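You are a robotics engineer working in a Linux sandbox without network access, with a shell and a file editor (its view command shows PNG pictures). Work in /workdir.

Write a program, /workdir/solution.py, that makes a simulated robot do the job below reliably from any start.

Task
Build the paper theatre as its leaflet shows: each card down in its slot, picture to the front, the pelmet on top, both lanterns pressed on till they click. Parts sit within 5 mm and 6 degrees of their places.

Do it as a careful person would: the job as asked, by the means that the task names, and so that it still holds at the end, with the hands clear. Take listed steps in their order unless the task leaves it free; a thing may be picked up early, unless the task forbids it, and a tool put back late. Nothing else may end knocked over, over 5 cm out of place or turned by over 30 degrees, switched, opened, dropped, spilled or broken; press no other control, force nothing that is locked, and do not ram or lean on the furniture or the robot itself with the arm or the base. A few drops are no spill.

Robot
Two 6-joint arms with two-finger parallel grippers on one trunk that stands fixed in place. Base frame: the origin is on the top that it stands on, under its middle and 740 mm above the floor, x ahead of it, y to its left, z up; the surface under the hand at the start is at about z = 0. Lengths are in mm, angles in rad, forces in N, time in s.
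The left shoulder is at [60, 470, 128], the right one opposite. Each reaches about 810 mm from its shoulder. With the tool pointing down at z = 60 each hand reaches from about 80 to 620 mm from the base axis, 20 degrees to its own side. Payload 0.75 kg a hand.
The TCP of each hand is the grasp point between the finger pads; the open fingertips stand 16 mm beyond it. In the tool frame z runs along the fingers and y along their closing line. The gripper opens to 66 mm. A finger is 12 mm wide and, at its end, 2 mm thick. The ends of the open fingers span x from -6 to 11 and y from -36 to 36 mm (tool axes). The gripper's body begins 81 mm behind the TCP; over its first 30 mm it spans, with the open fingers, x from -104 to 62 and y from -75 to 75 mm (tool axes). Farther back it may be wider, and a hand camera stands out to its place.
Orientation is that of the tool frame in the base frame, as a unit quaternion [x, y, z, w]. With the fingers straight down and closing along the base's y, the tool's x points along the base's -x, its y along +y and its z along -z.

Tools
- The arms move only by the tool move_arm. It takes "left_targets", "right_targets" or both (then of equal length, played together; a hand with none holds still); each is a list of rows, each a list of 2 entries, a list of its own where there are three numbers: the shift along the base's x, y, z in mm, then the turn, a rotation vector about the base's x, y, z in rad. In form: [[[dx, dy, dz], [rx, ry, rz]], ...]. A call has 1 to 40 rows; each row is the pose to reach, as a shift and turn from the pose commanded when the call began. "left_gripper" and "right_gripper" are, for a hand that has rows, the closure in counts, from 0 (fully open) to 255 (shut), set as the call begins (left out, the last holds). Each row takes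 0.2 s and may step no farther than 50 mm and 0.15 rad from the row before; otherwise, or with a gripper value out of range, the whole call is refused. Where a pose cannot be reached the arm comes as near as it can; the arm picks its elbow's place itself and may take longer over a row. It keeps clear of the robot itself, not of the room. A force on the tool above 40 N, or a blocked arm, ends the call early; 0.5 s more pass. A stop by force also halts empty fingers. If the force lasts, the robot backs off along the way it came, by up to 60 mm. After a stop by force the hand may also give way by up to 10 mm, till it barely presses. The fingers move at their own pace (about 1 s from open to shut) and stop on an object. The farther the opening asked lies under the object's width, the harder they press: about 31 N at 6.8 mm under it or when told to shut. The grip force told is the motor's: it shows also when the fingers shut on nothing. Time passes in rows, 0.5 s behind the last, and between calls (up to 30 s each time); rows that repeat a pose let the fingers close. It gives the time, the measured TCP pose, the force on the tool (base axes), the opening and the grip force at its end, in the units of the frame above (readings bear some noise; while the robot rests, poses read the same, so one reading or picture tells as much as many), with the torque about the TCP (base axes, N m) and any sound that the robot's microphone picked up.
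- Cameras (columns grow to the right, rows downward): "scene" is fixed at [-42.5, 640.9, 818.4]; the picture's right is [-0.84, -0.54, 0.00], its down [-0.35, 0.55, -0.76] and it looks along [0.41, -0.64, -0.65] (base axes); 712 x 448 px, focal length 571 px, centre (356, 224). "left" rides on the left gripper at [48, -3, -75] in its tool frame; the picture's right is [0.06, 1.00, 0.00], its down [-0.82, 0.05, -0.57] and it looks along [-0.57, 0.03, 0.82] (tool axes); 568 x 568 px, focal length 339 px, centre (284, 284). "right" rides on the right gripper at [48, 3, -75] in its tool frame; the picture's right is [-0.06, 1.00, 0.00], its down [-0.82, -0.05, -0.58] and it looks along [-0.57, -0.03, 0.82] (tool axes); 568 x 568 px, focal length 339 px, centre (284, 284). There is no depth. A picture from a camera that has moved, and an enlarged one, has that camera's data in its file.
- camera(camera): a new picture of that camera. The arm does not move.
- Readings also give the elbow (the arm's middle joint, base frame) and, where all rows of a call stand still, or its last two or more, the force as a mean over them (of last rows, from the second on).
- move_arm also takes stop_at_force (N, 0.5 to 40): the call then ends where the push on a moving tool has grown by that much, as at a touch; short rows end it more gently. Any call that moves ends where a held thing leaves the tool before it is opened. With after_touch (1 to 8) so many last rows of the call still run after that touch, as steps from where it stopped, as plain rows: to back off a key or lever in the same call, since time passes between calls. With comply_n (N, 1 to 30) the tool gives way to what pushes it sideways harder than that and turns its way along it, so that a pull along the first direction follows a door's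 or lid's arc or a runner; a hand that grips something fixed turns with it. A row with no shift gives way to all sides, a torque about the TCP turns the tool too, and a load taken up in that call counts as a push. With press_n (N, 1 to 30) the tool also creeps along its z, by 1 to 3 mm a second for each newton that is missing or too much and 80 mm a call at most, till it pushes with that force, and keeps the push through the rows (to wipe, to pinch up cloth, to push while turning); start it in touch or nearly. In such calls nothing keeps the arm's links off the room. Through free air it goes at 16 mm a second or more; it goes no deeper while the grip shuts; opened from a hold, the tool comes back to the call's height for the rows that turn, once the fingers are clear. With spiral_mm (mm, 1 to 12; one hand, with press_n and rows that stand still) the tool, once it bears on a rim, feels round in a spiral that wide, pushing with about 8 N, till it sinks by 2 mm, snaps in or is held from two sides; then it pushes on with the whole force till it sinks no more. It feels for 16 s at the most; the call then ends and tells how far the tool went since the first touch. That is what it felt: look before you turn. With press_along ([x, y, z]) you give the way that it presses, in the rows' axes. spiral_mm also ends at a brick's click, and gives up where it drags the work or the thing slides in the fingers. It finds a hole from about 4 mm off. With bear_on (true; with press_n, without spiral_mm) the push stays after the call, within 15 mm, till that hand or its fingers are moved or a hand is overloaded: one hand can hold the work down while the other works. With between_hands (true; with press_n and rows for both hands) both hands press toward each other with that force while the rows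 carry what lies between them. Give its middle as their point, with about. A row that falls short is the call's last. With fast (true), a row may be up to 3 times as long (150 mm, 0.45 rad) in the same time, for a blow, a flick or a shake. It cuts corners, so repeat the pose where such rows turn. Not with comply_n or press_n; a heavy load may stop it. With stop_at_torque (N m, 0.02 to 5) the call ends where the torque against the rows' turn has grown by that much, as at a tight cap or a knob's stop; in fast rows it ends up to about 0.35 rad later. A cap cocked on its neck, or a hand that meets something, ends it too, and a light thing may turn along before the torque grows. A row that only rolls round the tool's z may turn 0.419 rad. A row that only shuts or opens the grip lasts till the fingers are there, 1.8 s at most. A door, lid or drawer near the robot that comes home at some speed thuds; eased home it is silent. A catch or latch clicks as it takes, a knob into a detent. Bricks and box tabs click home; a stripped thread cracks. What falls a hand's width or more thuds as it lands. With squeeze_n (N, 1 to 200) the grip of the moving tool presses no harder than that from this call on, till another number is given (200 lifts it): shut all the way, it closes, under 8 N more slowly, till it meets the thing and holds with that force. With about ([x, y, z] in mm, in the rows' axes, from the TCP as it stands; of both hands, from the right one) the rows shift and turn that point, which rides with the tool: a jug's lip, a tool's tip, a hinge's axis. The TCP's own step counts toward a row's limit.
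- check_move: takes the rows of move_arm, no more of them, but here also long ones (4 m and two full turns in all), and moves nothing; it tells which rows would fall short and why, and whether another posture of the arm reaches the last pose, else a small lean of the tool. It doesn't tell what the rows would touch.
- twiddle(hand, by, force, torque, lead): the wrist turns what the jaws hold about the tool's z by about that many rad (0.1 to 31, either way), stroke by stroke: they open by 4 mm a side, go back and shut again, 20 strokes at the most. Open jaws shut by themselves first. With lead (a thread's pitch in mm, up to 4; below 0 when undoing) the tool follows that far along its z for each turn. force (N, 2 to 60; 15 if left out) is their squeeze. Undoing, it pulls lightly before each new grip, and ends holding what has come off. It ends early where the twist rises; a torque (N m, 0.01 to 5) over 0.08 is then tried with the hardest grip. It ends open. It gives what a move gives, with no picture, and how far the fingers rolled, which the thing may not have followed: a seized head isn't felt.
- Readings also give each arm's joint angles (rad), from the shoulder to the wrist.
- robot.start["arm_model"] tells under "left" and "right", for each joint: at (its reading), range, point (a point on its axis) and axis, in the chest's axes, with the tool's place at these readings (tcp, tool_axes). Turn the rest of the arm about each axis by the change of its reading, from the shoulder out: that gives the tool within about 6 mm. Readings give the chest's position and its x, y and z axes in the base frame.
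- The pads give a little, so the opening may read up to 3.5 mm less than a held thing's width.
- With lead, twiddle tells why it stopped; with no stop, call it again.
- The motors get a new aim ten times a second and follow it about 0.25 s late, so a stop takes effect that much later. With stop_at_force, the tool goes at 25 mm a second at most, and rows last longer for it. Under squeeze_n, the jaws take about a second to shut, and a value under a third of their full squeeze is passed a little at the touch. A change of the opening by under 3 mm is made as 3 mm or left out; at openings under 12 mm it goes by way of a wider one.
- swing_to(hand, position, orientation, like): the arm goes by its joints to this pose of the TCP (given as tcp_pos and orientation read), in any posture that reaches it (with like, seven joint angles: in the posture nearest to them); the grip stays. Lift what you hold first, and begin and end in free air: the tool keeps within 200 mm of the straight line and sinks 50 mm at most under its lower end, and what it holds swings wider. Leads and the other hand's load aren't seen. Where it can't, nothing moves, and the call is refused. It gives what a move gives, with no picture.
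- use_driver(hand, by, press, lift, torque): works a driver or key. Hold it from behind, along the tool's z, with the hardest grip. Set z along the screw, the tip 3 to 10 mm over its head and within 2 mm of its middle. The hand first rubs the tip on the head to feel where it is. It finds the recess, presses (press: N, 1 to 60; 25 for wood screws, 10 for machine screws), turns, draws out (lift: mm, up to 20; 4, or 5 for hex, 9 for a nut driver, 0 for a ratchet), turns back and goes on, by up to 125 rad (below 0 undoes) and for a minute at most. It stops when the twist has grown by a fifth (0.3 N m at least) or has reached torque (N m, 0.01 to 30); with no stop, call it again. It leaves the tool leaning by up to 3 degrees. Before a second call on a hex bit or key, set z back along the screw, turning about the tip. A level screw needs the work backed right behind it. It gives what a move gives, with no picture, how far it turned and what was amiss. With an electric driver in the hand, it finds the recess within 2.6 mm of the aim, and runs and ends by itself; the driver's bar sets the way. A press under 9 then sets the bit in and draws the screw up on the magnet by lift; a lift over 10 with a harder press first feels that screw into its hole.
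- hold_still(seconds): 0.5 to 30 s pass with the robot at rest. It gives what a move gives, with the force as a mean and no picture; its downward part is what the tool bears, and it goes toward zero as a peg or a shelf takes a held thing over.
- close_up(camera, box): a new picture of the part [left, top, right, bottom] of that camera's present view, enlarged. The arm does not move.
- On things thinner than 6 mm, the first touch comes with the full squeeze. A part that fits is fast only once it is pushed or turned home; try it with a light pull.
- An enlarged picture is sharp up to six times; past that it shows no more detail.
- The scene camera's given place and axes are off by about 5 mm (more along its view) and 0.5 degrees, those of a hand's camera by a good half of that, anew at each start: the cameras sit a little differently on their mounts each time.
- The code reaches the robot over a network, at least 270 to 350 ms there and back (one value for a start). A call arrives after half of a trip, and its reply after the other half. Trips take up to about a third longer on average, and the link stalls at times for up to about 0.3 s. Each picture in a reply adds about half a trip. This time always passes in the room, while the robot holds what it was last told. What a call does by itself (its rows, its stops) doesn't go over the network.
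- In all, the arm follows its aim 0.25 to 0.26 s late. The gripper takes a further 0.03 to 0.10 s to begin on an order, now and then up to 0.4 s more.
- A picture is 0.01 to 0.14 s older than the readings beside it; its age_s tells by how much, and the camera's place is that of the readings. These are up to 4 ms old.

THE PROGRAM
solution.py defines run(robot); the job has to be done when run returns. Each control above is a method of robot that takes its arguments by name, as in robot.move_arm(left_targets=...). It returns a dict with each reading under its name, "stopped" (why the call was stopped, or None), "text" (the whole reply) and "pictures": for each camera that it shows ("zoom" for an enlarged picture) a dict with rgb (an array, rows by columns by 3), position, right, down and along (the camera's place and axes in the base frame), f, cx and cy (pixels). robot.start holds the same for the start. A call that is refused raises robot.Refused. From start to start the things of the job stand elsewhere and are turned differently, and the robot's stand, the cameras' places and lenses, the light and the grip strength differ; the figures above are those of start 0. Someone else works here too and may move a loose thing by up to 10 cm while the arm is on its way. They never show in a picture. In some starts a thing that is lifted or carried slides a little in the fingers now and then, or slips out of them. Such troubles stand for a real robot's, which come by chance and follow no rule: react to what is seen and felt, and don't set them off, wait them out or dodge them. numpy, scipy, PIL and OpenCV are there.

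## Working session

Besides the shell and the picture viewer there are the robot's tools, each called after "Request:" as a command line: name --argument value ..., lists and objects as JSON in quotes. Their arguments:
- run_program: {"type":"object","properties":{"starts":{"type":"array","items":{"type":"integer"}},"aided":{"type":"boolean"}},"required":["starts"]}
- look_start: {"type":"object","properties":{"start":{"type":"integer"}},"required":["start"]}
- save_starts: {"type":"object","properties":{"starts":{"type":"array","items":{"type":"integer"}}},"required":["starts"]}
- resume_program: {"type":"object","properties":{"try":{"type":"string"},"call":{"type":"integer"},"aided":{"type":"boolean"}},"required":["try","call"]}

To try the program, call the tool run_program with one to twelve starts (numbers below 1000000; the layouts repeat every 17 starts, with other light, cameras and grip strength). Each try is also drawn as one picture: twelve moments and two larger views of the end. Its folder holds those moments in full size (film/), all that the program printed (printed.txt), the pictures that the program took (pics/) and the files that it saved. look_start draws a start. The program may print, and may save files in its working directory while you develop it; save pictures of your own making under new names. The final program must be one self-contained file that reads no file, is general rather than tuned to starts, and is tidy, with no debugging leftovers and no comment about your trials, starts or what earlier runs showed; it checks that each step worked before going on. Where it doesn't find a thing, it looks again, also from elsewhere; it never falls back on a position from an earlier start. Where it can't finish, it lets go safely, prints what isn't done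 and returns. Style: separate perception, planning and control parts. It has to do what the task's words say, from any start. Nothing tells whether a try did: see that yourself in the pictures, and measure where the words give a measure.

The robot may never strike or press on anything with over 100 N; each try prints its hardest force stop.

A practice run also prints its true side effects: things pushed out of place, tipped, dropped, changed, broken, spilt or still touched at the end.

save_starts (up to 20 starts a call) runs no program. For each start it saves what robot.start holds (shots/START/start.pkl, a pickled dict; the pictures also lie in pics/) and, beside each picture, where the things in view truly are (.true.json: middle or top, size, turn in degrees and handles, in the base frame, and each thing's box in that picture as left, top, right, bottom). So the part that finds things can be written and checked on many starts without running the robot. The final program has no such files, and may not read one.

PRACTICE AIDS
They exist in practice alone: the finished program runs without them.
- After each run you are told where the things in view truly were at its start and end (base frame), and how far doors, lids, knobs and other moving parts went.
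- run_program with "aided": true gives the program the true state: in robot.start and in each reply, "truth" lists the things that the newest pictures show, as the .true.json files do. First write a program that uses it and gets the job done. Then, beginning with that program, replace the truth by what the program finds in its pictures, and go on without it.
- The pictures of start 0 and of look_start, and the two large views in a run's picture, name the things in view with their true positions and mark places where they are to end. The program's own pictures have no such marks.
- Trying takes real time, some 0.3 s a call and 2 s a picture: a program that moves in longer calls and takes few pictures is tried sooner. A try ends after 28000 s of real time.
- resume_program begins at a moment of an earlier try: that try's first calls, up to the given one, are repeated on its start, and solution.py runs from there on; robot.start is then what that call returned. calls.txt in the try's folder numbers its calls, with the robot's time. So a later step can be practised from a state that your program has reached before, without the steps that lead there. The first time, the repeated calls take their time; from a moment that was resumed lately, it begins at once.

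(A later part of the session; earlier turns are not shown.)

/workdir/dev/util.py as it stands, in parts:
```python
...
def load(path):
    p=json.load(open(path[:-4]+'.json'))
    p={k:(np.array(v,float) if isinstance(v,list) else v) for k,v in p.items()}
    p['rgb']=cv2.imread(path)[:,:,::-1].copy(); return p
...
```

Request:
run_program --starts '[25,26,27,28,29,30,31,32,33,36]'

```text
start 25: the program ran to its end; ended at 1108 s after 652 calls; force stops 0; side effects: none; picture: runs/030_start25/film.png
truly, at the start (base frame, mm): flower bed card middle [234.0, 178.0, 21.0], turned -90.0 degrees; goose card middle [284.0, 108.0, 37.0], turned -90.0 degrees; owl card middle [284.0, 248.0, 40.0], turned -90.0 degrees; cake card middle [284.0, 178.0, 45.0], turned -90.0 degrees; hills card middle [339.0, 178.0, 37.0], turned -90.0 degrees; night sky card middle [406.0, 178.0, 69.0], turned -90.0 degrees; blossom tree card middle [337.0, -228.0, 57.0], turned -90.0 degrees; blossom tree card middle [341.0, -368.0, 57.0], turned -90.0 degrees; fir tree card middle [337.0, -298.0, 60.0], turned -90.0 degrees; fir tree card middle [402.0, -373.0, 60.0], turned -90.0 degrees; curtain card middle [402.0, -301.0, 71.0], turned -90.0 degrees; curtain card middle [406.0, -215.0, 71.0], turned -90.0 degrees; red pelmet middle [284.0, -298.0, 25.0], turned -90.0 degrees; yellow lantern middle [229.0, -245.0, 27.0], turned -100.0 degrees; yellow lantern middle [229.0, -320.0, 27.0], turned -92.0 degrees; theatre stage middle [299.0, -60.0, 15.0], turned -90.0 degrees
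truly, at the end (base frame, mm): flower bed card middle [264.0, -65.0, 27.0], turned -91.0 degrees; goose card middle [289.0, -41.0, 43.0], turned -91.0 degrees; owl card middle [288.0, -90.0, 46.0], turned -91.0 degrees; cake card middle [312.0, -66.0, 51.0], turned -91.0 degrees; hills card middle [336.0, -66.0, 43.0], turned -91.0 degrees; night sky card middle [358.0, -67.0, 75.0], turned -91.0 degrees; blossom tree card middle [290.0, 5.0, 63.0], turned -91.0 degrees; blossom tree card middle [287.0, -136.0, 63.0], turned -91.0 degrees; fir tree card middle [313.0, -17.0, 66.0], turned -91.0 degrees; fir tree card middle [309.0, -117.0, 66.0], turned -91.0 degrees; curtain card middle [241.0, 11.0, 77.0], turned -90.0 degrees; curtain card middle [240.0, -140.0, 77.0], turned -90.0 degrees; red pelmet middle [241.0, -65.0, 153.0], turned -90.0 degrees; yellow lantern middle [240.0, -99.0, 33.0], turned -66.0 degrees; yellow lantern middle [241.0, -31.0, 33.0], turned -29.0 degrees; thumb nut middle [224.0, 475.0, 12.0], turned -90.0 degrees
The theatre is built.

start 26: the program ran to its end; ended at 306 s after 139 calls; force stops 0; side effects: none; picture: runs/030_start26/film.png
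truly, at the start (base frame, mm): flower bed card middle [184.0, 128.0, 21.0], turned -90.0 degrees; goose card middle [234.0, 58.0, 37.0], turned -90.0 degrees; owl card middle [234.0, 198.0, 40.0], turned -90.0 degrees; cake card middle [234.0, 128.0, 45.0], turned -90.0 degrees; hills card middle [289.0, 128.0, 37.0], turned -90.0 degrees; night sky card middle [356.0, 128.0, 69.0], turned -90.0 degrees; blossom tree card middle [287.0, -278.0, 57.0], turned -90.0 degrees; blossom tree card middle [291.0, -418.0, 57.0], turned -90.0 degrees; fir tree card middle [287.0, -348.0, 60.0], turned -90.0 degrees; fir tree card middle [352.0, -423.0, 60.0], turned -90.0 degrees; curtain card middle [352.0, -351.0, 71.0], turned -90.0 degrees; curtain card middle [356.0, -265.0, 71.0], turned -90.0 degrees; red pelmet middle [234.0, -348.0, 25.0], turned -90.0 degrees; yellow lantern middle [195.0, -324.0, 27.0], turned -85.0 degrees; yellow lantern middle [181.0, -382.0, 24.0], turned -97.0 degrees; album leaflet middle [563.0, 550.0, 133.0], turned -90.0 degrees
truly, at the end (base frame, mm): flower bed card middle [184.0, 128.0, 21.0], turned -90.0 degrees; goose card middle [234.0, 58.0, 37.0], turned -90.0 degrees; owl card middle [234.0, 198.0, 40.0], turned -90.0 degrees; cake card middle [234.0, 128.0, 45.0], turned -90.0 degrees; hills card middle [289.0, 128.0, 37.0], turned -90.0 degrees; night sky card middle [356.0, 128.0, 69.0], turned -90.0 degrees; blossom tree card middle [287.0, -278.0, 57.0], turned -90.0 degrees; blossom tree card middle [291.0, -418.0, 57.0], turned -90.0 degrees; fir tree card middle [287.0, -348.0, 60.0], turned -90.0 degrees; fir tree card middle [352.0, -423.0, 60.0], turned -90.0 degrees; curtain card middle [352.0, -351.0, 71.0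], turned -90.0 degrees; curtain card middle [356.0, -265.0, 71.0], turned -90.0 degrees; red pelmet middle [234.0, -348.0, 25.0], turned -90.0 degrees; yellow lantern middle [189.0, -76.0, 33.0], turned 7.0 degrees; yellow lantern middle [181.0, -382.0, 24.0], turned -97.0 degrees; album front cover middle [262.0, 350.0, 18.0], turned -90.0 degrees
Stopped: the right arm did not get where it was sent. Not done: lantern, flower bed, goose, owl, cake, hills, fir tree, fir tree, blossom tree, blossom tree, night sky, left curtain, right curtain, pelmet.
The right arm stays where it is: the right arm did not get where it was sent.

start 27: the program ran to its end; ended at 1185 s after 687 calls; force stops 0; side effects: none; picture: runs/030_start27/film.png
truly, at the start (base frame, mm): flower bed card middle [184.0, 178.0, 21.0], turned -90.0 degrees; goose card middle [234.0, 108.0, 37.0], turned -90.0 degrees; owl card middle [234.0, 248.0, 40.0], turned -90.0 degrees; cake card middle [234.0, 178.0, 45.0], turned -90.0 degrees; hills card middle [289.0, 178.0, 37.0], turned -90.0 degrees; night sky card middle [356.0, 178.0, 69.0], turned -90.0 degrees; blossom tree card middle [287.0, -228.0, 57.0], turned -90.0 degrees; blossom tree card middle [291.0, -368.0, 57.0], turned -90.0 degrees; fir tree card middle [287.0, -298.0, 60.0], turned -90.0 degrees; fir tree card middle [352.0, -373.0, 60.0], turned -90.0 degrees; curtain card middle [352.0, -301.0, 71.0], turned -90.0 degrees; curtain card middle [356.0, -215.0, 71.0], turned -90.0 degrees; red pelmet middle [234.0, -298.0, 25.0], turned -90.0 degrees; yellow lantern middle [189.0, -226.0, 27.0], turned -105.0 degrees; yellow lantern middle [183.0, -326.0, 24.0], turned 149.0 degrees; theatre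 stage middle [249.0, -60.0, 15.0], turned -90.0 degrees
truly, at the end (base frame, mm): flower bed card middle [213.0, -69.0, 27.0], turned -90.0 degrees; goose card middle [237.0, -43.0, 43.0], turned -90.0 degrees; owl card middle [237.0, -94.0, 46.0], turned -90.0 degrees; cake card middle [261.0, -69.0, 51.0], turned -90.0 degrees; hills card middle [285.0, -68.0, 43.0], turned -90.0 degrees; night sky card middle [307.0, -68.0, 75.0], turned -90.0 degrees; blossom tree card middle [235.0, 2.0, 63.0], turned -90.0 degrees; blossom tree card middle [237.0, -139.0, 63.0], turned -90.0 degrees; fir tree card middle [261.0, -19.0, 66.0], turned -90.0 degrees; fir tree card middle [261.0, -119.0, 66.0], turned -90.0 degrees; curtain card middle [188.0, 7.0, 77.0], turned -89.0 degrees; curtain card middle [190.0, -144.0, 77.0], turned -89.0 degrees; red pelmet middle [190.0, -70.0, 153.0], turned -89.0 degrees; yellow lantern middle [189.0, -35.0, 33.0], turned -64.0 degrees; yellow lantern middle [189.0, -103.0, 33.0], turned 101.0 degrees; spacer strip middle [312.0, 500.0, 15.0], turned -90.0 degrees
The theatre is built.

start 28: the program ran to its end; ended at 1119 s after 634 calls; force stops 0; side effects: none; picture: runs/030_start28/film.png
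truly, at the start (base frame, mm): flower bed card middle [234.0, 128.0, 21.0], turned -90.0 degrees; goose card middle [284.0, 58.0, 37.0], turned -90.0 degrees; owl card middle [284.0, 198.0, 40.0], turned -90.0 degrees; cake card middle [284.0, 128.0, 45.0], turned -90.0 degrees; hills card middle [339.0, 128.0, 37.0], turned -90.0 degrees; night sky card middle [406.0, 128.0, 69.0], turned -90.0 degrees; blossom tree card middle [338.0, -278.0, 57.0], turned -90.0 degrees; blossom tree card middle [341.0, -418.0, 57.0], turned -90.0 degrees; fir tree card middle [338.0, -348.0, 60.0], turned -90.0 degrees; fir tree card middle [403.0, -423.0, 60.0], turned -90.0 degrees; curtain card middle [402.0, -350.0, 71.0], turned -90.0 degrees; curtain card middle [406.0, -265.0, 71.0], turned -90.0 degrees; red pelmet middle [284.0, -348.0, 25.0], turned -90.0 degrees; yellow lantern middle [248.0, -300.0, 24.0], turned -86.0 degrees; yellow lantern middle [249.0, -356.0, 27.0], turned -88.0 degrees; theatre stage middle [299.0, -110.0, 15.0], turned -90.0 degrees
truly, at the end (base frame, mm): flower bed card middle [262.0, -108.0, 27.0], turned -91.0 degrees; goose card middle [287.0, -84.0, 43.0], turned -91.0 degrees; owl card middle [286.0, -134.0, 46.0], turned -91.0 degrees; cake card middle [310.0, -109.0, 51.0], turned -91.0 degrees; hills card middle [334.0, -110.0, 43.0], turned -91.0 degrees; night sky card middle [361.0, -111.0, 75.0], turned -91.0 degrees; blossom tree card middle [288.0, -39.0, 63.0], turned -91.0 degrees; blossom tree card middle [285.0, -179.0, 63.0], turned -91.0 degrees; fir tree card middle [311.0, -59.0, 66.0], turned -90.0 degrees; fir tree card middle [309.0, -160.0, 66.0], turned -91.0 degrees; curtain card middle [237.0, -33.0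, 77.0], turned -91.0 degrees; curtain card middle [237.0, -184.0, 77.0], turned -91.0 degrees; red pelmet middle [267.0, -346.0, 22.0], turned -89.0 degrees; yellow lantern middle [238.0, -142.0, 33.0], turned 116.0 degrees; yellow lantern middle [239.0, -74.0, 33.0], turned 6.0 degrees; spacer strip middle [362.0, 450.0, 15.0], turned -90.0 degrees
Stopped: the pelmet is no longer in its slot. Not done: pelmet.

start 29: the program ran to its end; ended at 1067 s after 579 calls; force stops 0; side effects: none; picture: runs/030_start29/film.png
truly, at the start (base frame, mm): flower bed card middle [234.0, 128.0, 21.0], turned -90.0 degrees; goose card middle [284.0, 58.0, 37.0], turned -90.0 degrees; owl card middle [284.0, 198.0, 40.0], turned -90.0 degrees; cake card middle [284.0, 128.0, 45.0], turned -90.0 degrees; hills card middle [339.0, 128.0, 37.0], turned -90.0 degrees; night sky card middle [406.0, 128.0, 69.0], turned -90.0 degrees; blossom tree card middle [337.0, -278.0, 57.0], turned -90.0 degrees; blossom tree card middle [341.0, -418.0, 57.0], turned -90.0 degrees; fir tree card middle [337.0, -348.0, 60.0], turned -90.0 degrees; fir tree card middle [402.0, -423.0, 60.0], turned -90.0 degrees; curtain card middle [402.0, -351.0, 71.0], turned -90.0 degrees; curtain card middle [406.0, -265.0, 71.0], turned -90.0 degrees; red pelmet middle [284.0, -348.0, 25.0], turned -90.0 degrees; yellow lantern middle [244.0, -270.0, 27.0], turned -101.0 degrees; yellow lantern middle [244.0, -376.0, 27.0], turned -86.0 degrees; theatre stage middle [299.0, -110.0, 15.0], turned -90.0 degrees
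truly, at the end (base frame, mm): flower bed card middle [262.0, -112.0, 27.0], turned -90.0 degrees; goose card middle [286.0, -87.0, 43.0], turned -90.0 degrees; owl card middle [286.0, -137.0, 46.0], turned -90.0 degrees; cake card middle [310.0, -113.0, 51.0], turned -91.0 degrees; hills card middle [334.0, -113.0, 43.0], turned -91.0 degrees; night sky card middle [355.0, -113.0, 75.0], turned -90.0 degrees; blossom tree card middle [286.0, -43.0, 63.0], turned -90.0 degrees; blossom tree card middle [285.0, -183.0, 63.0], turned -90.0 degrees; fir tree card middle [310.0, -63.0, 66.0], turned -91.0 degrees; fir tree card middle [309.0, -164.0, 66.0], turned -91.0 degrees; curtain card middle [239.0, -37.0, 77.0], turned -90.0 degrees; curtain card middle [239.0, -187.0, 77.0], turned -90.0 degrees; red pelmet middle [240.0, -114.0, 153.0], turned -89.0 degrees; yellow lantern middle [238.0, -146.0, 33.0], turned -71.0 degrees; yellow lantern middle [238.0, -78.0, 33.0], turned -25.0 degrees; spacer strip middle [362.0, 450.0, 15.0], turned -90.0 degrees
The theatre is built.

start 30: the program ran to its end; ended at 1191 s after 690 calls; force stops 0; side effects: none; picture: runs/030_start30/film.png
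truly, at the start (base frame, mm): flower bed card middle [184.0, 128.0, 21.0], turned -90.0 degrees; goose card middle [234.0, 58.0, 37.0], turned -90.0 degrees; owl card middle [234.0, 198.0, 40.0], turned -90.0 degrees; cake card middle [234.0, 128.0, 45.0], turned -90.0 degrees; hills card middle [289.0, 128.0, 37.0], turned -90.0 degrees; night sky card middle [356.0, 128.0, 69.0], turned -90.0 degrees; blossom tree card middle [288.0, -278.0, 57.0], turned -90.0 degrees; blossom tree card middle [291.0, -418.0, 57.0], turned -90.0 degrees; fir tree card middle [288.0, -348.0, 60.0], turned -90.0 degrees; fir tree card middle [353.0, -423.0, 60.0], turned -90.0 degrees; curtain card middle [352.0, -350.0, 71.0], turned -90.0 degrees; curtain card middle [356.0, -265.0, 71.0], turned -90.0 degrees; red pelmet middle [234.0, -348.0, 25.0], turned -90.0 degrees; yellow lantern middle [179.0, -270.0, 27.0], turned -95.0 degrees; yellow lantern middle [188.0, -366.0, 27.0], turned -96.0 degrees; spacer strip middle [312.0, 450.0, 15.0], turned -90.0 degrees
truly, at the end (base frame, mm): flower bed card middle [212.0, -112.0, 27.0], turned -90.0 degrees; goose card middle [237.0, -87.0, 43.0], turned -90.0 degrees; owl card middle [236.0, -136.0, 46.0], turned -90.0 degrees; cake card middle [261.0, -112.0, 51.0], turned -90.0 degrees; hills card middle [285.0, -112.0, 43.0], turned -90.0 degrees; night sky card middle [311.0, -112.0, 75.0], turned -90.0 degrees; blossom tree card middle [237.0, -42.0, 63.0], turned -90.0 degrees; blossom tree card middle [236.0, -181.0, 63.0], turned -90.0 degrees; fir tree card middle [261.0, -62.0, 66.0], turned -90.0 degrees; fir tree card middle [260.0, -162.0, 66.0], turned -90.0 degrees; curtain card middle [188.0, -35.0,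 77.0], turned -90.0 degrees; curtain card middle [189.0, -186.0, 77.0], turned -90.0 degrees; red pelmet middle [188.0, -112.0, 153.0], turned -89.0 degrees; yellow lantern middle [188.0, -145.0, 33.0], turned -63.0 degrees; yellow lantern middle [189.0, -77.0, 33.0], turned -6.0 degrees; spacer strip middle [312.0, 450.0, 15.0], turned -90.0 degrees
The theatre is built.

start 31: the program ran to its end; ended at 1131 s after 671 calls; force stops 0; side effects: none; picture: runs/030_start31/film.png
truly, at the start (base frame, mm): flower bed card middle [234.0, 128.0, 21.0], turned -90.0 degrees; goose card middle [284.0, 58.0, 37.0], turned -90.0 degrees; owl card middle [284.0, 198.0, 40.0], turned -90.0 degrees; cake card middle [284.0, 128.0, 45.0], turned -90.0 degrees; hills card middle [339.0, 128.0, 37.0], turned -90.0 degrees; night sky card middle [406.0, 128.0, 69.0], turned -90.0 degrees; blossom tree card middle [338.0, -278.0, 57.0], turned -90.0 degrees; blossom tree card middle [341.0, -418.0, 57.0], turned -90.0 degrees; fir tree card middle [338.0, -348.0, 60.0], turned -90.0 degrees; fir tree card middle [403.0, -423.0, 60.0], turned -90.0 degrees; curtain card middle [402.0, -350.0, 71.0], turned -90.0 degrees; curtain card middle [406.0, -265.0, 71.0], turned -90.0 degrees; red pelmet middle [284.0, -348.0, 25.0], turned -90.0 degrees; yellow lantern middle [237.0, -318.0, 24.0], turned 106.0 degrees; yellow lantern middle [243.0, -383.0, 27.0], turned -85.0 degrees; theatre stage middle [299.0, -110.0, 15.0], turned -90.0 degrees
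truly, at the end (base frame, mm): flower bed card middle [262.0, -112.0, 27.0], turned -91.0 degrees; goose card middle [286.0, -86.0, 43.0], turned -90.0 degrees; owl card middle [286.0, -136.0, 46.0], turned -91.0 degrees; cake card middle [310.0, -111.0, 51.0], turned -91.0 degrees; hills card middle [334.0, -112.0, 43.0], turned -91.0 degrees; night sky card middle [356.0, -112.0, 75.0], turned -91.0 degrees; blossom tree card middle [287.0, -42.0, 63.0], turned -91.0 degrees; blossom tree card middle [285.0, -181.0, 63.0], turned -91.0 degrees; fir tree card middle [310.0, -62.0, 66.0], turned -91.0 degrees; fir tree card middle [310.0, -162.0, 66.0], turned -90.0 degrees; curtain card middle [238.0, -36.0, 77.0], turned -90.0 degrees; curtain card middle [238.0, -186.0, 77.0], turned -90.0 degrees; red pelmet middle [238.0, -113.0, 153.0], turned -89.0 degrees; yellow lantern middle [238.0, -145.0, 33.0], turned 127.0 degrees; yellow lantern middle [238.0, -77.0, 33.0], turned -28.0 degrees; spacer strip middle [362.0, 450.0, 15.0], turned -90.0 degrees
The theatre is built.

start 32: the program ran to its end; ended at 1209 s after 686 calls; force stops 0; side effects: none; picture: runs/030_start32/film.png
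truly, at the start (base frame, mm): flower bed card middle [234.0, 128.0, 21.0], turned -90.0 degrees; goose card middle [284.0, 58.0, 37.0], turned -90.0 degrees; owl card middle [284.0, 198.0, 40.0], turned -90.0 degrees; cake card middle [284.0, 128.0, 45.0], turned -90.0 degrees; hills card middle [339.0, 128.0, 37.0], turned -90.0 degrees; night sky card middle [406.0, 128.0, 69.0], turned -90.0 degrees; blossom tree card middle [337.0, -278.0, 57.0], turned -90.0 degrees; blossom tree card middle [341.0, -418.0, 57.0], turned -90.0 degrees; fir tree card middle [337.0, -348.0, 60.0], turned -90.0 degrees; fir tree card middle [402.0, -423.0, 60.0], turned -90.0 degrees; curtain card middle [402.0, -351.0, 71.0], turned -90.0 degrees; curtain card middle [406.0, -265.0, 71.0], turned -90.0 degrees; red pelmet middle [284.0, -348.0, 25.0], turned -90.0 degrees; yellow lantern middle [231.0, -317.0, 24.0], turned -64.0 degrees; yellow lantern middle [243.0, -381.0, 27.0], turned -114.0 degrees; theatre stage middle [299.0, -110.0, 15.0], turned -90.0 degrees
truly, at the end (base frame, mm): flower bed card middle [258.0, -109.0, 27.0], turned -89.0 degrees; goose card middle [282.0, -84.0, 43.0], turned -90.0 degrees; owl card middle [282.0, -135.0, 46.0], turned -90.0 degrees; cake card middle [306.0, -109.0, 51.0], turned -90.0 degrees; hills card middle [330.0, -109.0, 43.0], turned -90.0 degrees; night sky card middle [351.0, -108.0, 75.0], turned -90.0 degrees; blossom tree card middle [282.0, -39.0, 63.0], turned -90.0 degrees; blossom tree card middle [283.0, -179.0, 63.0], turned -89.0 degrees; fir tree card middle [308.0, -59.0, 66.0], turned -90.0 degrees; fir tree card middle [306.0, -160.0, 66.0], turned -90.0 degrees; curtain card middle [233.0, -34.0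, 77.0], turned -89.0 degrees; curtain card middle [235.0, -185.0, 77.0], turned -89.0 degrees; red pelmet middle [234.0, -110.0, 153.0], turned -88.0 degrees; yellow lantern middle [234.0, -144.0, 33.0], turned -169.0 degrees; yellow lantern middle [234.0, -76.0, 33.0], turned -63.0 degrees; album back cover middle [252.0, 550.0, 27.0], turned -90.0 degrees
The theatre is built.

start 33: the program ran to its end; ended at 1401 s after 805 calls; force stops 0; side effects: none; picture: runs/030_start33/film.png
truly, at the start (base frame, mm): flower bed card middle [234.0, 178.0, 21.0], turned -90.0 degrees; goose card middle [284.0, 108.0, 37.0], turned -90.0 degrees; owl card middle [284.0, 248.0, 40.0], turned -90.0 degrees; cake card middle [284.0, 178.0, 45.0], turned -90.0 degrees; hills card middle [339.0, 178.0, 37.0], turned -90.0 degrees; night sky card middle [406.0, 178.0, 69.0], turned -90.0 degrees; blossom tree card middle [338.0, -228.0, 57.0], turned -90.0 degrees; blossom tree card middle [341.0, -368.0, 57.0], turned -90.0 degrees; fir tree card middle [338.0, -298.0, 60.0], turned -90.0 degrees; fir tree card middle [403.0, -373.0, 60.0], turned -90.0 degrees; curtain card middle [402.0, -300.0, 71.0], turned -90.0 degrees; curtain card middle [406.0, -215.0, 71.0], turned -90.0 degrees; red pelmet middle [284.0, -298.0, 25.0], turned -90.0 degrees; yellow lantern middle [249.0, -276.0, 27.0], turned -72.0 degrees; yellow lantern middle [231.0, -377.0, 27.0], turned -93.0 degrees; theatre stage middle [299.0, -60.0, 15.0], turned -90.0 degrees
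truly, at the end (base frame, mm): flower bed card middle [262.0, -63.0, 27.0], turned -90.0 degrees; goose card middle [286.0, -38.0, 43.0], turned -90.0 degrees; owl card middle [286.0, -88.0, 46.0], turned -90.0 degrees; cake card middle [310.0, -63.0, 51.0], turned -90.0 degrees; hills card middle [334.0, -64.0, 43.0], turned -90.0 degrees; night sky card middle [358.0, -63.0, 75.0], turned -90.0 degrees; blossom tree card middle [286.0, 6.0, 63.0], turned -90.0 degrees; blossom tree card middle [286.0, -133.0, 63.0], turned -90.0 degrees; fir tree card middle [310.0, -13.0, 66.0], turned -90.0 degrees; fir tree card middle [310.0, -113.0, 66.0], turned -90.0 degrees; curtain card middle [238.0, 12.0, 77.0], turned -90.0 degrees; curtain card middle [239.0, -138.0, 77.0], turned -90.0 degrees; red pelmet middle [239.0, -64.0, 153.0], turned -89.0 degrees; yellow lantern middle [238.0, -29.0, 33.0], turned 18.0 degrees; yellow lantern middle [238.0, -97.0, 33.0], turned -30.0 degrees; album front cover middle [312.0, 400.0, 18.0], turned -90.0 degrees
The theatre is built.

start 36: the program ran to its end; ended at 458 s after 248 calls; force stops 0; side effects: none; picture: runs/030_start36/film.png
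truly, at the start (base frame, mm): flower bed card middle [234.0, 178.0, 21.0], turned -90.0 degrees; goose card middle [284.0, 108.0, 37.0], turned -90.0 degrees; owl card middle [284.0, 248.0, 40.0], turned -90.0 degrees; cake card middle [284.0, 178.0, 45.0], turned -90.0 degrees; hills card middle [339.0, 178.0, 37.0], turned -90.0 degrees; night sky card middle [406.0, 178.0, 69.0], turned -90.0 degrees; blossom tree card middle [338.0, -228.0, 57.0], turned -90.0 degrees; blossom tree card middle [341.0, -368.0, 57.0], turned -90.0 degrees; fir tree card middle [338.0, -298.0, 60.0], turned -90.0 degrees; fir tree card middle [403.0, -373.0, 60.0], turned -90.0 degrees; curtain card middle [402.0, -300.0, 71.0], turned -90.0 degrees; curtain card middle [406.0, -215.0, 71.0], turned -90.0 degrees; red pelmet middle [284.0, -298.0, 25.0], turned -90.0 degrees; yellow lantern middle [223.0, -253.0, 24.0], turned -69.0 degrees; yellow lantern middle [234.0, -376.0, 27.0], turned -82.0 degrees; theatre stage middle [299.0, -60.0, 15.0], turned -90.0 degrees
truly, at the end (base frame, mm): flower bed card middle [263.0, -65.0, 27.0], turned -90.0 degrees; goose card middle [284.0, 108.0, 37.0], turned -90.0 degrees; owl card middle [284.0, 248.0, 40.0], turned -90.0 degrees; cake card middle [284.0, 178.0, 45.0], turned -90.0 degrees; hills card middle [339.0, 178.0, 37.0], turned -90.0 degrees; night sky card middle [406.0, 178.0, 69.0], turned -90.0 degrees; blossom tree card middle [338.0, -228.0, 57.0], turned -90.0 degrees; blossom tree card middle [341.0, -368.0, 57.0], turned -90.0 degrees; fir tree card middle [338.0, -298.0, 60.0], turned -90.0 degrees; fir tree card middle [403.0, -373.0, 60.0], turned -90.0 degrees; curtain card middle [402.0, -300.0,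 71.0], turned -90.0 degrees; curtain card middle [406.0, -215.0, 71.0], turned -90.0 degrees; red pelmet middle [284.0, -298.0, 25.0], turned -90.0 degrees; yellow lantern middle [239.0, -99.0, 33.0], turned 96.0 degrees; yellow lantern middle [239.0, -31.0, 33.0], turned -24.0 degrees; theatre stage middle [299.0, -65.0, 15.0], turned -90.0 degrees
Stopped: an arm cannot reach that far. Not done: flower bed, goose, owl, cake, hills, fir tree, fir tree, blossom tree, blossom tree, night sky, left curtain, right curtain, pelmet.
The left arm stays where it is: an arm has no clear way.
```

```bash
cd /workdir && python3 dev/tab.py 030 | cut -c1-600; echo; tail -32 runs/030_start26/notes.txt | cut -c1-140
```

```text
start25 lantern/r0:64P2 lantern/r0:42 flower/l16:50A2S4 goose/l16:58A2S6 owl/l24:38S1 cake/l24:34 hills/l16:31 firtre/r8:41S1 firtre/r0:35 blossom/r8:33 blossom/r0:32 nights/l32:36 leftcu/r16:34 rightc/r0:36 pelmet/r0:42
start26 lantern/r0:10['FAULT a lantern is not where it was'] lantern/r0:55 lantern/r15:32['FAULT something is in the way of taking the lanter', 'AGAIN the right arm did not get where it was sent', 'AGAIN the right arm did not get where it was sent', 'GIVE UP ~~^^^^^^^^^^^^^^^^^^^^^^^^^^^^^^^^^^^^^^^^']
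start27 lantern/r0:71P2 lantern/r45:28 lantern/r0:45 flower/l16:36 goose/l16:32S1 owl/l24:35 cake/l16:38S1 hills/l8:54A2 firtre/r0:44S5 firtre/r0:37 blossom/r8:30 blossom/r0:35 nights/l24:34S4 leftcu/r8:35S1 rightc/r0:39 pelmet/r0:45
start28 lantern/r0:62P2 lantern/r45:28 lantern/r0:42 flower/l24:28 goose/r24:29 owl/l40:37S2 cake/l32:37S2 hills/l24:34 firtre/r0:39 firtre/r0:36 blossom/r0:33 blossom/r0:31 nights/l40:53A2 leftcu/r8:37 rightc/r0:36 pelmet/r0:26['FAULT the right arm was stopped in row 5 (right ha', 'GIVE UP recent call last):']
start29 lantern/r0:46 lantern/r0:43 flower/l32:31S1 goose/r24:30 owl/l40:34S2 cake/l32:36S1 hills/l24:30 firtre/r0:37 firtre/r0:36 blossom/r0:32 blossom/r0:34 nights/l40:37 leftcu/r8:31 rightc/r0:35 pelmet/r0:42
start30 lantern/r0:68P2 lantern/r0:51 flower/l24:29 goose/r16:32S1 owl/l32:59A2S8 cake/l32:33 hills/l24:35 firtre/r0:42S2 firtre/r0:38 blossom/r0:39S1 blossom/r0:34 nights/l32:31 leftcu/r0:37 rightc/r0:42 pelmet/r0:74W2
start31 lantern/r0:46 lantern/r45:30 lantern/r0:43 flower/l32:40S2 goose/r24:49A2S6 owl/l40:44S1 cake/l32:36S1 hills/l24:35 firtre/r0:38 firtre/r0:41 blossom/r0:34S1 blossom/r0:32 nights/l40:45 leftcu/r8:35 rightc/r0:34 pelmet/r0:43
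start32 lantern/r0:47 lantern/r15:28 lantern/r0:60P2 flower/l24:31S2 goose/r24:57A2S8 owl/l40:37 cake/l32:44S1 hills/l24:31 firtre/r0:38 firtre/r0:36 blossom/r0:33 blossom/r0:33 nights/l40:36S1 leftcu/r8:35 rightc/r0:36 pelmet/r0:57W1
start33 lantern/r0:111P5 lantern/r0:57P2 flower/l16:31 goose/l16:30 owl/l24:46S2 cake/l16:39S1 hills/l16:72A3 firtre/r8:37 firtre/r0:35 blossom/r8:33S1 blossom/r0:33 nights/l32:33 leftcu/r16:40 rightc/r0:117A5S24 pelmet/r0:44
start36 lantern/r0:51 lantern/r25:3['FAULT a lantern does not lie as it seemed to'] lantern/r35:28 lantern/r0:56P2 flower/l16:63A3S1['FAULT an arm cannot reach that far', 'GIVE UP ", line 1651, in let_go']

[117]     lower [-1.93  1.01 39.28] 0.00 [-5.6 -0.5  3.8]
[118]     lower [-1.92  0.92 39.18] 0.00 [-5.  -0.8  3.4]
[119]     lower [-1.96  0.89 39.07] 0.00 [-4.9 -0.3  3.3]
[120]     lower [-2.08  0.83 38.94] 0.00 [-6.1 -0.6  3.7]
[121]     lower [-2.08  0.74 38.84] 0.00 [-4.6  0.5  2.7]
[122]     lower [-2.07  0.74 38.84] 0.00 [-4.9 -0.8  2.9]
[123]     lower [-1.99  0.86 38.45] 0.00 [-7.1 -3.9  4.8]
[124]     lower [-1.99  0.95 38.35] 0.00 [-6.6 -3.2  4.2]
[125]     lower [-1.99  0.95 38.35] 0.00 [-6.5 -2.9  4.8]
[126]     lower [-1.99  0.95 38.25] 0.00 [-6.1 -3.6  3.9]
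[127]     lower [-1.99  0.95 38.25] 0.00 [-6.1 -2.7  4.2]
[128]     lower [-1.99  0.95 38.15] 0.00 [-4.8 -1.   3.3]
[129]     lower [-1.99  1.04 38.15] 0.00 [-4.3 -1.7  4.4]
[130]     lower [-1.99  1.04 38.15] 0.00 [-5.  -3.   3.3]
[131]     lower [-1.88  1.04 38.05] 0.00 [-5.5 -2.5  3.1]
[132]     lower [-1.88  1.04 38.05] 0.00 [-6.1 -2.1  3.4]
[132] FAULT something is in the way of taking the lantern 
[135] AGAIN the right arm did not get where it was sent
[136] AGAIN the right arm did not get where it was sent
[137] GIVE UP ~~^^^^^^^^^^^^^^^^^^^^^^^^^^^^^^^^^^^^^^^^
  File "solution.py", line 1424, in persist
    return action()
  File "solution.py", line 2126, in <lambda>
    persist(lambda: self.spot_lantern(next(looks)))
                    ~~~~~~~~~~~~~~~~~^^^^^^^^^^^^^
  File "solution.py", line 2100, in spot_lantern
    crew.travel(arm, posts[5 * looks_before % len(posts)])
    ~~~~~~~~~~~^^^^^^^^^^^^^^^^^^^^^^^^^^^^^^^^^^^^^^^^^^^
  File "solution.py", line 1476, in travel
    raise Trouble(f'the {arm.side} arm did not get where it was sent')
<run_path>.Trouble: the right arm did not get where it was sent
```

```bash
cd /workdir && awk '/plan pelmet/{f=1} f' runs/030_start28/notes.txt | cut -c1-120 | head -70; echo -----; awk '/plan flower/{f=1} f' runs/030_start36/notes.txt | cut -c1-120 | tail -42
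```

```text
[606] plan pelmet right tilt 0.00 178.00
[610]     lower [-1.8   0.53 30.38] 0.00 [0.6 2.3 8.2]
[611]     lower [-0.3  -0.2  27.88] 0.00 [1.8 2.1 7.7]
[612]     lower [-0.52 -0.63 24.28] 0.00 [1.9 0.1 8.3]
[613]     lower [ 0.75 -0.03 21.69] 0.41 [1.1 1.5 8.2]
[614]     lower [ 0.12 -0.67 17.8 ] 0.00 [1.9 1.1 8.9]
[615]     lower [ 0.38 -0.5  14.8 ] 0.01 [1.9 0.1 9.1]
[616]     lower [ 0.13 -0.34 11.91] 0.12 [3.2 1.3 8.3]
[617]     lower [0.28 0.21 8.92] 0.13 [2.4 0.4 8.6]
[618]     lower [-0.55 -0.4   6.12] 0.33 [2.7 0.7 8.2]
[619]     lower [ 0.12 -0.06  3.16] 0.36 [1.2 0.6 8.5]
[620]     lower [0.68 0.25 0.64] 0.00 [2.4 0.9 7.7]
[621] gripped 10.30 [-0.56 -0.1  -0.17  0.63 -0.71  0.2 ]
[623] FAULT the right arm was stopped in row 5 (right hand): the held thing left the tool; the commanded pose is now the
[627]   stage [-1.44  0.01  0.05 -0.04 -0.08 -0.16] 1.00 107
[629] again pelmet 0.17
[632] again pelmet 0.14
[632] GIVE UP recent call last):
  File "solution.py", line 2161, in build
    left[0][1]()
    ~~~~~~~~~~^^
  File "solution.py", line 2154, in <lambda>
    + [('pelmet', lambda: self.fit_card(PelmetErrand, self.world.pelmet, PELMET_PLACE))])
                          ~~~~~~~~~~~~~^^^^^^^^^^^^^^^^^^^^^^^^^^^^^^^^^^^^^^^^^^^^^^^
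  File "solution.py", line 2146, in fit_card
    self.find_card_again(card)
    ~~~~~~~~~~~~~~~~~~~~^^^^^^
  File "solution.py", line 2085, in find_card_again
    raise Trouble(f'the {card.kind.name} is no longer in its slot')
<run_path>.Trouble: the pelmet is no longer in its slot

-----
[215]     lower [ 0.13 -2.42  4.16] 5.16 [  6.8 -13.5  17. ]
[216]     lower [ 0.19 -2.62  4.06] 10.21 [  6.5 -11.7  20.3]
[217]   held [-0.02 -0.03  1.03 -3.98  0.01  0.01] 0.92
[217]   home [ 0.03 -2.29  5.58 -5.58 -0.67  0.07]
[220]   plane [ 0.2  -0.66 -0.03] 0.60 299
[221]   stage [-0.56 -2.65 -0.19 -0.02  0.2   0.07] 0.71 367
[223]   stage [ 0.35  0.23  0.63 -0.05 -0.06  0.21] 0.91 117
[224]   held [-0.02 -0.6  -0.55  0.08  0.01  0.01] 0.87
[225]     trim [ 0.11  0.79 -2.12 -0.24 -0.42  0.26]
[226]     lower [-0.29 -1.15  4.52] 0.00 [ 2.6 -3.8  6.1]
[227]     lower [-0.1  -1.16  2.82] 3.82 [ 3.1 -3.2 10.2]
[228]     lower [ 0.18 -2.06  1.01] 5.84 [ 3.2 -5.4 13. ]
[229]     lower [ 0.58 -2.65  0.61] 7.45 [ 1.7 -1.5 13.2]
[230]     lower [ 0.5  -2.    4.41] 2.97 [-0.3  1.6 15.4]
[231]     lower [ 0.64 -2.25  4.3 ] 8.27 [ 5.  -7.5 22.6]
[232]   held [-0.02 -0.64  1.15 -4.88  0.01  0.01] 0.92
[232]   home [ 0.6  -2.69  5.96 -5.71 -0.16 -0.14]
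[235]   plane [ 0.03 -0.03  0.03] 0.61 322
[236]   stage [ 0.01 -2.46 -0.4  -0.02  0.24  0.07] 0.73 370
[238]   stage [ 0.6   0.05  0.64 -0.03 -0.02  0.31] 0.99 104
[239]   held [-0.02 -0.07 -0.35  0.21  0.01  0.01] 0.89
[240]     trim [ 0.32 -1.12  1.94 -0.25 -0.13 -0.12]
[241]     lower [-0.39 -0.13  4.24] 3.84 [ 3.6 -8.7  9. ]
[242]     lower [-0.31  0.16 -0.16] 0.00 [ 2.6 -3.1  5.9]
[243]     lower [-0.28  0.4   1.64] 0.00 [ 2.9 -5.9  6.8]
[244]     lower [-0.39  0.2  -0.26] 0.74 [ 2.5 -6.7 10.3]
[245]   held [-0.   -0.33  0.75  0.08  0.01 -0.  ] 0.95
[245]   home [-0.47 -0.08  0.99 -0.16 -0.35 -0.01]
[246] FAULT an arm cannot reach that far 
[247] GIVE UP ", line 1651, in let_go
    self.crew.rise(self.arm)
    ~~~~~~~~~~~~~~^^^^^^^^^^
  File "solution.py", line 1453, in rise
    arm.follow([shifted(arm.tool, Z * 15), high], step=25, free=False)
    ~~~~~~~~~~^^^^^^^^^^^^^^^^^^^^^^^^^^^^^^^^^^^^^^^^^^^^^^^^^^^^^^^^
  File "solution.py", line 1337, in follow
    self.drive(straight(self.calibration, self.joints, tools, step), **options)
               ~~~~~~~~^^^^^^^^^^^^^^^^^^^^^^^^^^^^^^^^^^^^^^^^^^^^
  File "solution.py", line 1016, in straight
    raise Trouble('an arm cannot reach that far')
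<run_path>.Trouble: an arm cannot reach that far
```

```bash
cd /workdir && python3 - <<'EOF'
import pickle,numpy as np
np.set_printoptions(precision=2,suppress=True,linewidth=200)
st,L=pickle.load(open('runs/030_start26/log.pkl','rb'))
for i in list(range(106,116))+[125,132,133,134,135,136,137]:
    n,a,r=L[i-1]
    if n=='move_arm':
        t=a.get('right_targets'); print(i,len(t) if t else None,np.ravel(t[-1]) if t else '',r['right_tcp_pos'],r['right_joint angles'],r['stopped'])
    else: print(i,n)
print(L[113][2]['text'][:900]); print(L[124][2]['text'][:500]); print(L[134][2]['text'][:500])
print([ (j['range']) for j in st['arm_model']['right']['joints']] if 'joints' in st['arm_model']['right'] else st['arm_model']['right'])
st,L=pickle.load(open('runs/030_start28/log.pkl','rb'))
for i in (621,622,623,624):
    n,a,r=L[i-1]; print(i,len(a['right_targets']),r['right_tcp_pos'],r['right_gripper_width'],r['right_gripper_force'],r['stopped'],r.get('heard'))
EOF
grep -n "righting\|sighted\|lantern \[" runs/030_start26/notes.txt | tail -6 | cut -c1-120
```

```text
106 24 [ 48.18 -37.41  83.53   0.44   0.37   0.89] [179.6, -384.1, 189.3] [0.377, -0.834, 0.0, 2.37, 0.18, 1.48, -1.096] None
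107 6 [  -2.44    0.61 -117.76   -0.02    0.03    0.03] [178.1, -384.2, 82.5] [0.387, -0.742, 0.0, 2.693, 0.197, 1.086, -1.189] None
108 camera
109 2 [  1.16  -0.15 -20.46   0.    -0.01   0.03] [177.6, -384.6, 81.0] [0.387, -0.74, 0.0, 2.698, 0.197, 1.082, -1.19] None
110 3 [ 1.84  0.91 -2.95 -0.   -0.   -0.  ] [179.9, -382.2, 78.6] [0.4, -0.723, 0.0, 2.698, 0.197, 1.059, -1.194] None
111 3 [ 0.65 -0.24 -2.96 -0.   -0.   -0.  ] [180.5, -381.7, 76.9] [0.403, -0.716, 0.0, 2.702, 0.197, 1.047, -1.192] None
112 3 [ 0.32 -0.49 -2.96 -0.   -0.   -0.  ] [180.6, -381.6, 74.7] [0.405, -0.71, 0.0, 2.707, 0.197, 1.038, -1.192] None
113 3 [ 0.26 -0.51 -2.96 -0.   -0.   -0.  ] [180.3, -381.7, 74.3] [0.405, -0.71, 0.0, 2.707, 0.197, 1.037, -1.192] None
114 3 [ 0.4  -0.45 -2.96 -0.   -0.   -0.  ] [179.9, -381.9, 74.2] [0.405, -0.71, 0.0, 2.709, 0.197, 1.037, -1.192] None
115 3 [ 0.61 -0.36 -2.96 -0.   -0.   -0.  ] [179.7, -381.9, 73.9] [0.405, -0.709, 0.0, 2.709, 0.199, 1.037, -1.192] None
125 3 [ 0.84 -0.38 -2.94 -0.   -0.   -0.  ] [179.5, -381.7, 72.7] [0.403, -0.705, 0.0, 2.712, 0.199, 1.033, -1.192] None
132 3 [ 0.79 -0.41 -2.93 -0.   -0.   -0.  ] [179.6, -381.6, 72.4] [0.403, -0.703, 0.0, 2.712, 0.199, 1.031, -1.192] None
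133 3 [0. 0. 0. 0. 0. 0.] [179.6, -381.6, 72.3] [0.403, -0.702, 0.0, 2.712, 0.199, 1.031, -1.192] None
134 9 [ -1.48  19.22 188.06   0.02  -0.03  -0.02] [179.8, -361.0, 257.7] [0.555, -0.771, 0.0, 2.114, 0.148, 1.627, -0.913] None
135 24 [-68.53  23.8  -12.22  -0.48  -0.18  -0.91] [111.1, -335.1, 248.1] [1.482, -0.473, 0.0, 2.025, -0.213, 1.986, 0.827] None
136 9 [ 6.91 14.5  -6.2  -0.02  0.01 -0.25] [103.8, -325.1, 305.8] [1.503, -0.407, 0.0, 1.785, -0.208, 2.187, 0.888] None
137 14 [  5.77  -2.34 -53.04  -0.09  -0.18   0.02] [103.3, -324.9, 306.9] [1.504, -0.405, 0.0, 1.78, -0.208, 2.19, 0.888] None
clock: 262.6
left_tcp_pos: [66.6, 124.6, 207.7]
left_orientation: [0.48, 0.842, -0.107, 0.22]
left_contact_force: [-0.2, -1.1, -0.8]
left_moment: [-0.01, -0.02, -0.01]
left_gripper_width: 65.9
left_gripper_force: 0.0
left_joint angles: [1.744, -0.276, 0.0, 2.012, -0.386, 1.072, 0.836]
left_elbow: [63.9, 494.0, 433.1]
right_tcp_pos: [179.9, -381.9, 74.2]
right_orientation: [-0.68, 0.726, 0.062, 0.082]
right_contact_force: [-2.9, -2.0, 7.8]
right_moment: [-0.2, 0.26, 0.09]
right_gripper_width: 27.8
right_gripper_force: 0.0
right_joint angles: [0.405, -0.71, 0.0, 2.709, 0.197, 1.037, -1.192]
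right_elbow: [-78.2, -528.9, 393.9]
right hand out of reach, approached as far as the arm can: row 2 (row 2: the arm would meet the robot's body; short by 4.0 mm and 0.0 rad)
right joints allow a turn about the tool's z of: [1.571, 0.0]
chest position: [0.0, -0.0, 127.8]
chest axes: [[1.0, 0.0, 0.0], [0
clock: 277.7
left_tcp_pos: [66.6, 124.7, 207.9]
left_orientation: [0.48, 0.843, -0.107, 0.22]
left_contact_force: [-0.1, -0.4, -0.4]
left_moment: [0.0, 0.03, 0.01]
left_gripper_width: 65.9
left_gripper_force: 0.0
left_joint angles: [1.744, -0.276, 0.0, 2.012, -0.386, 1.072, 0.836]
left_elbow: [63.9, 494.0, 433.1]
right_tcp_pos: [179.5, -381.7, 72.7]
right_orientation: [-0.679, 0.727, 0.062, 0.08]
right_contact_force: [-6.5, -2.9, 4.8]
right_moment: [-0.18, 0.3, 0.09]
right_gripper_width: 27.8
ri
clock: 297.4
left_tcp_pos: [66.6, 124.7, 208.0]
left_orientation: [0.48, 0.843, -0.107, 0.219]
left_contact_force: [0.0, -0.7, 0.5]
left_mean force: [-0.34, -0.29, -0.23]
left_moment: [0.0, 0.0, 0.01]
left_gripper_width: 65.9
left_gripper_force: 0.0
left_joint angles: [1.744, -0.278, 0.0, 2.012, -0.386, 1.072, 0.836]
left_elbow: [63.9, 494.0, 433.1]
right_tcp_pos: [111.1, -335.1, 248.1]
right_orientation: [-0.292, 0.93, -0.221, 0.017]
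right_contact_force: [2.3, 10.6, 4.8]
right_mean force: [2.41
{'at': [0.24417, -0.18343, 0.0, 1.60483, -0.00279, 1.72945, 0.24278], 'range': [[-3.05433, 3.05433], [-1.81514, 1.22173], [0.0, 0.0], [0.03491, 3.10669], [-3.05433, 3.05433], [-1.8326, 2.19911], [-3.05433, 3.05433]], 'point': [[60.0, -470.0, -48.0], [60.0, -470.0, 0.0], [60.0, -470.0, 0.0], [63.7, -469.1, 305.9], [255.6, -421.2, 335.6], [351.6, -397.3, 350.5], [350.7, -397.8, 245.8]], 'axis': [[0.0, 0.0, 1.0], [-0.2418, 0.9703, 0.0], [0.0, 0.0, 0.0], [-0.2418, 0.9703, 0.0], [0.9595, 0.2391, 0.1487], [-0.2414, 0.9704, -0.0027], [-0.0084, -0.0049, -1.0]], 'slides': [False, False, False, False, False, False, False], 'tcp': [350.0, -398.3, 150.8], 'tool_axes': [[-1.0, -0.0003, 0.0076], [-0.0003, 1.0, -0.0049], [-0.0076, -0.0049, -1.0]]}
621 3 [286.6, -342.8, 40.7] 10.3 33.1 None None
622 4 [287.1, -345.2, 58.3] 9.9 32.8 None None
623 16 [288.3, -348.6, 171.2] 0.0 25.2 stopped in row 5 (right hand): the held thing left the tool; the commanded pose is now the measured one None
624 3 [288.3, -348.7, 171.2] 31.1 0.1 None None
67:[105]   lantern [ 222.52 -295.79   24.  ] [-0.99 -0.12  0.  ] -0.47
68:[105]   lantern [ 223.69 -362.88   24.  ] [-1.   -0.02  0.  ] -0.40
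69:[105]   lantern [ 237.74 -343.35   24.  ] [ 0. -1.  0.] -0.36
70:[105]   lantern [ 236.73 -318.16   24.  ] [-0.06  1.    0.  ] -0.60
72:[105] righting [ 121.82 -102.16    8.  ] [-0.87 -0.5   0.  ]
73:[108]   sighted [ 1.35 -0.05  0.  ] 0.84
```

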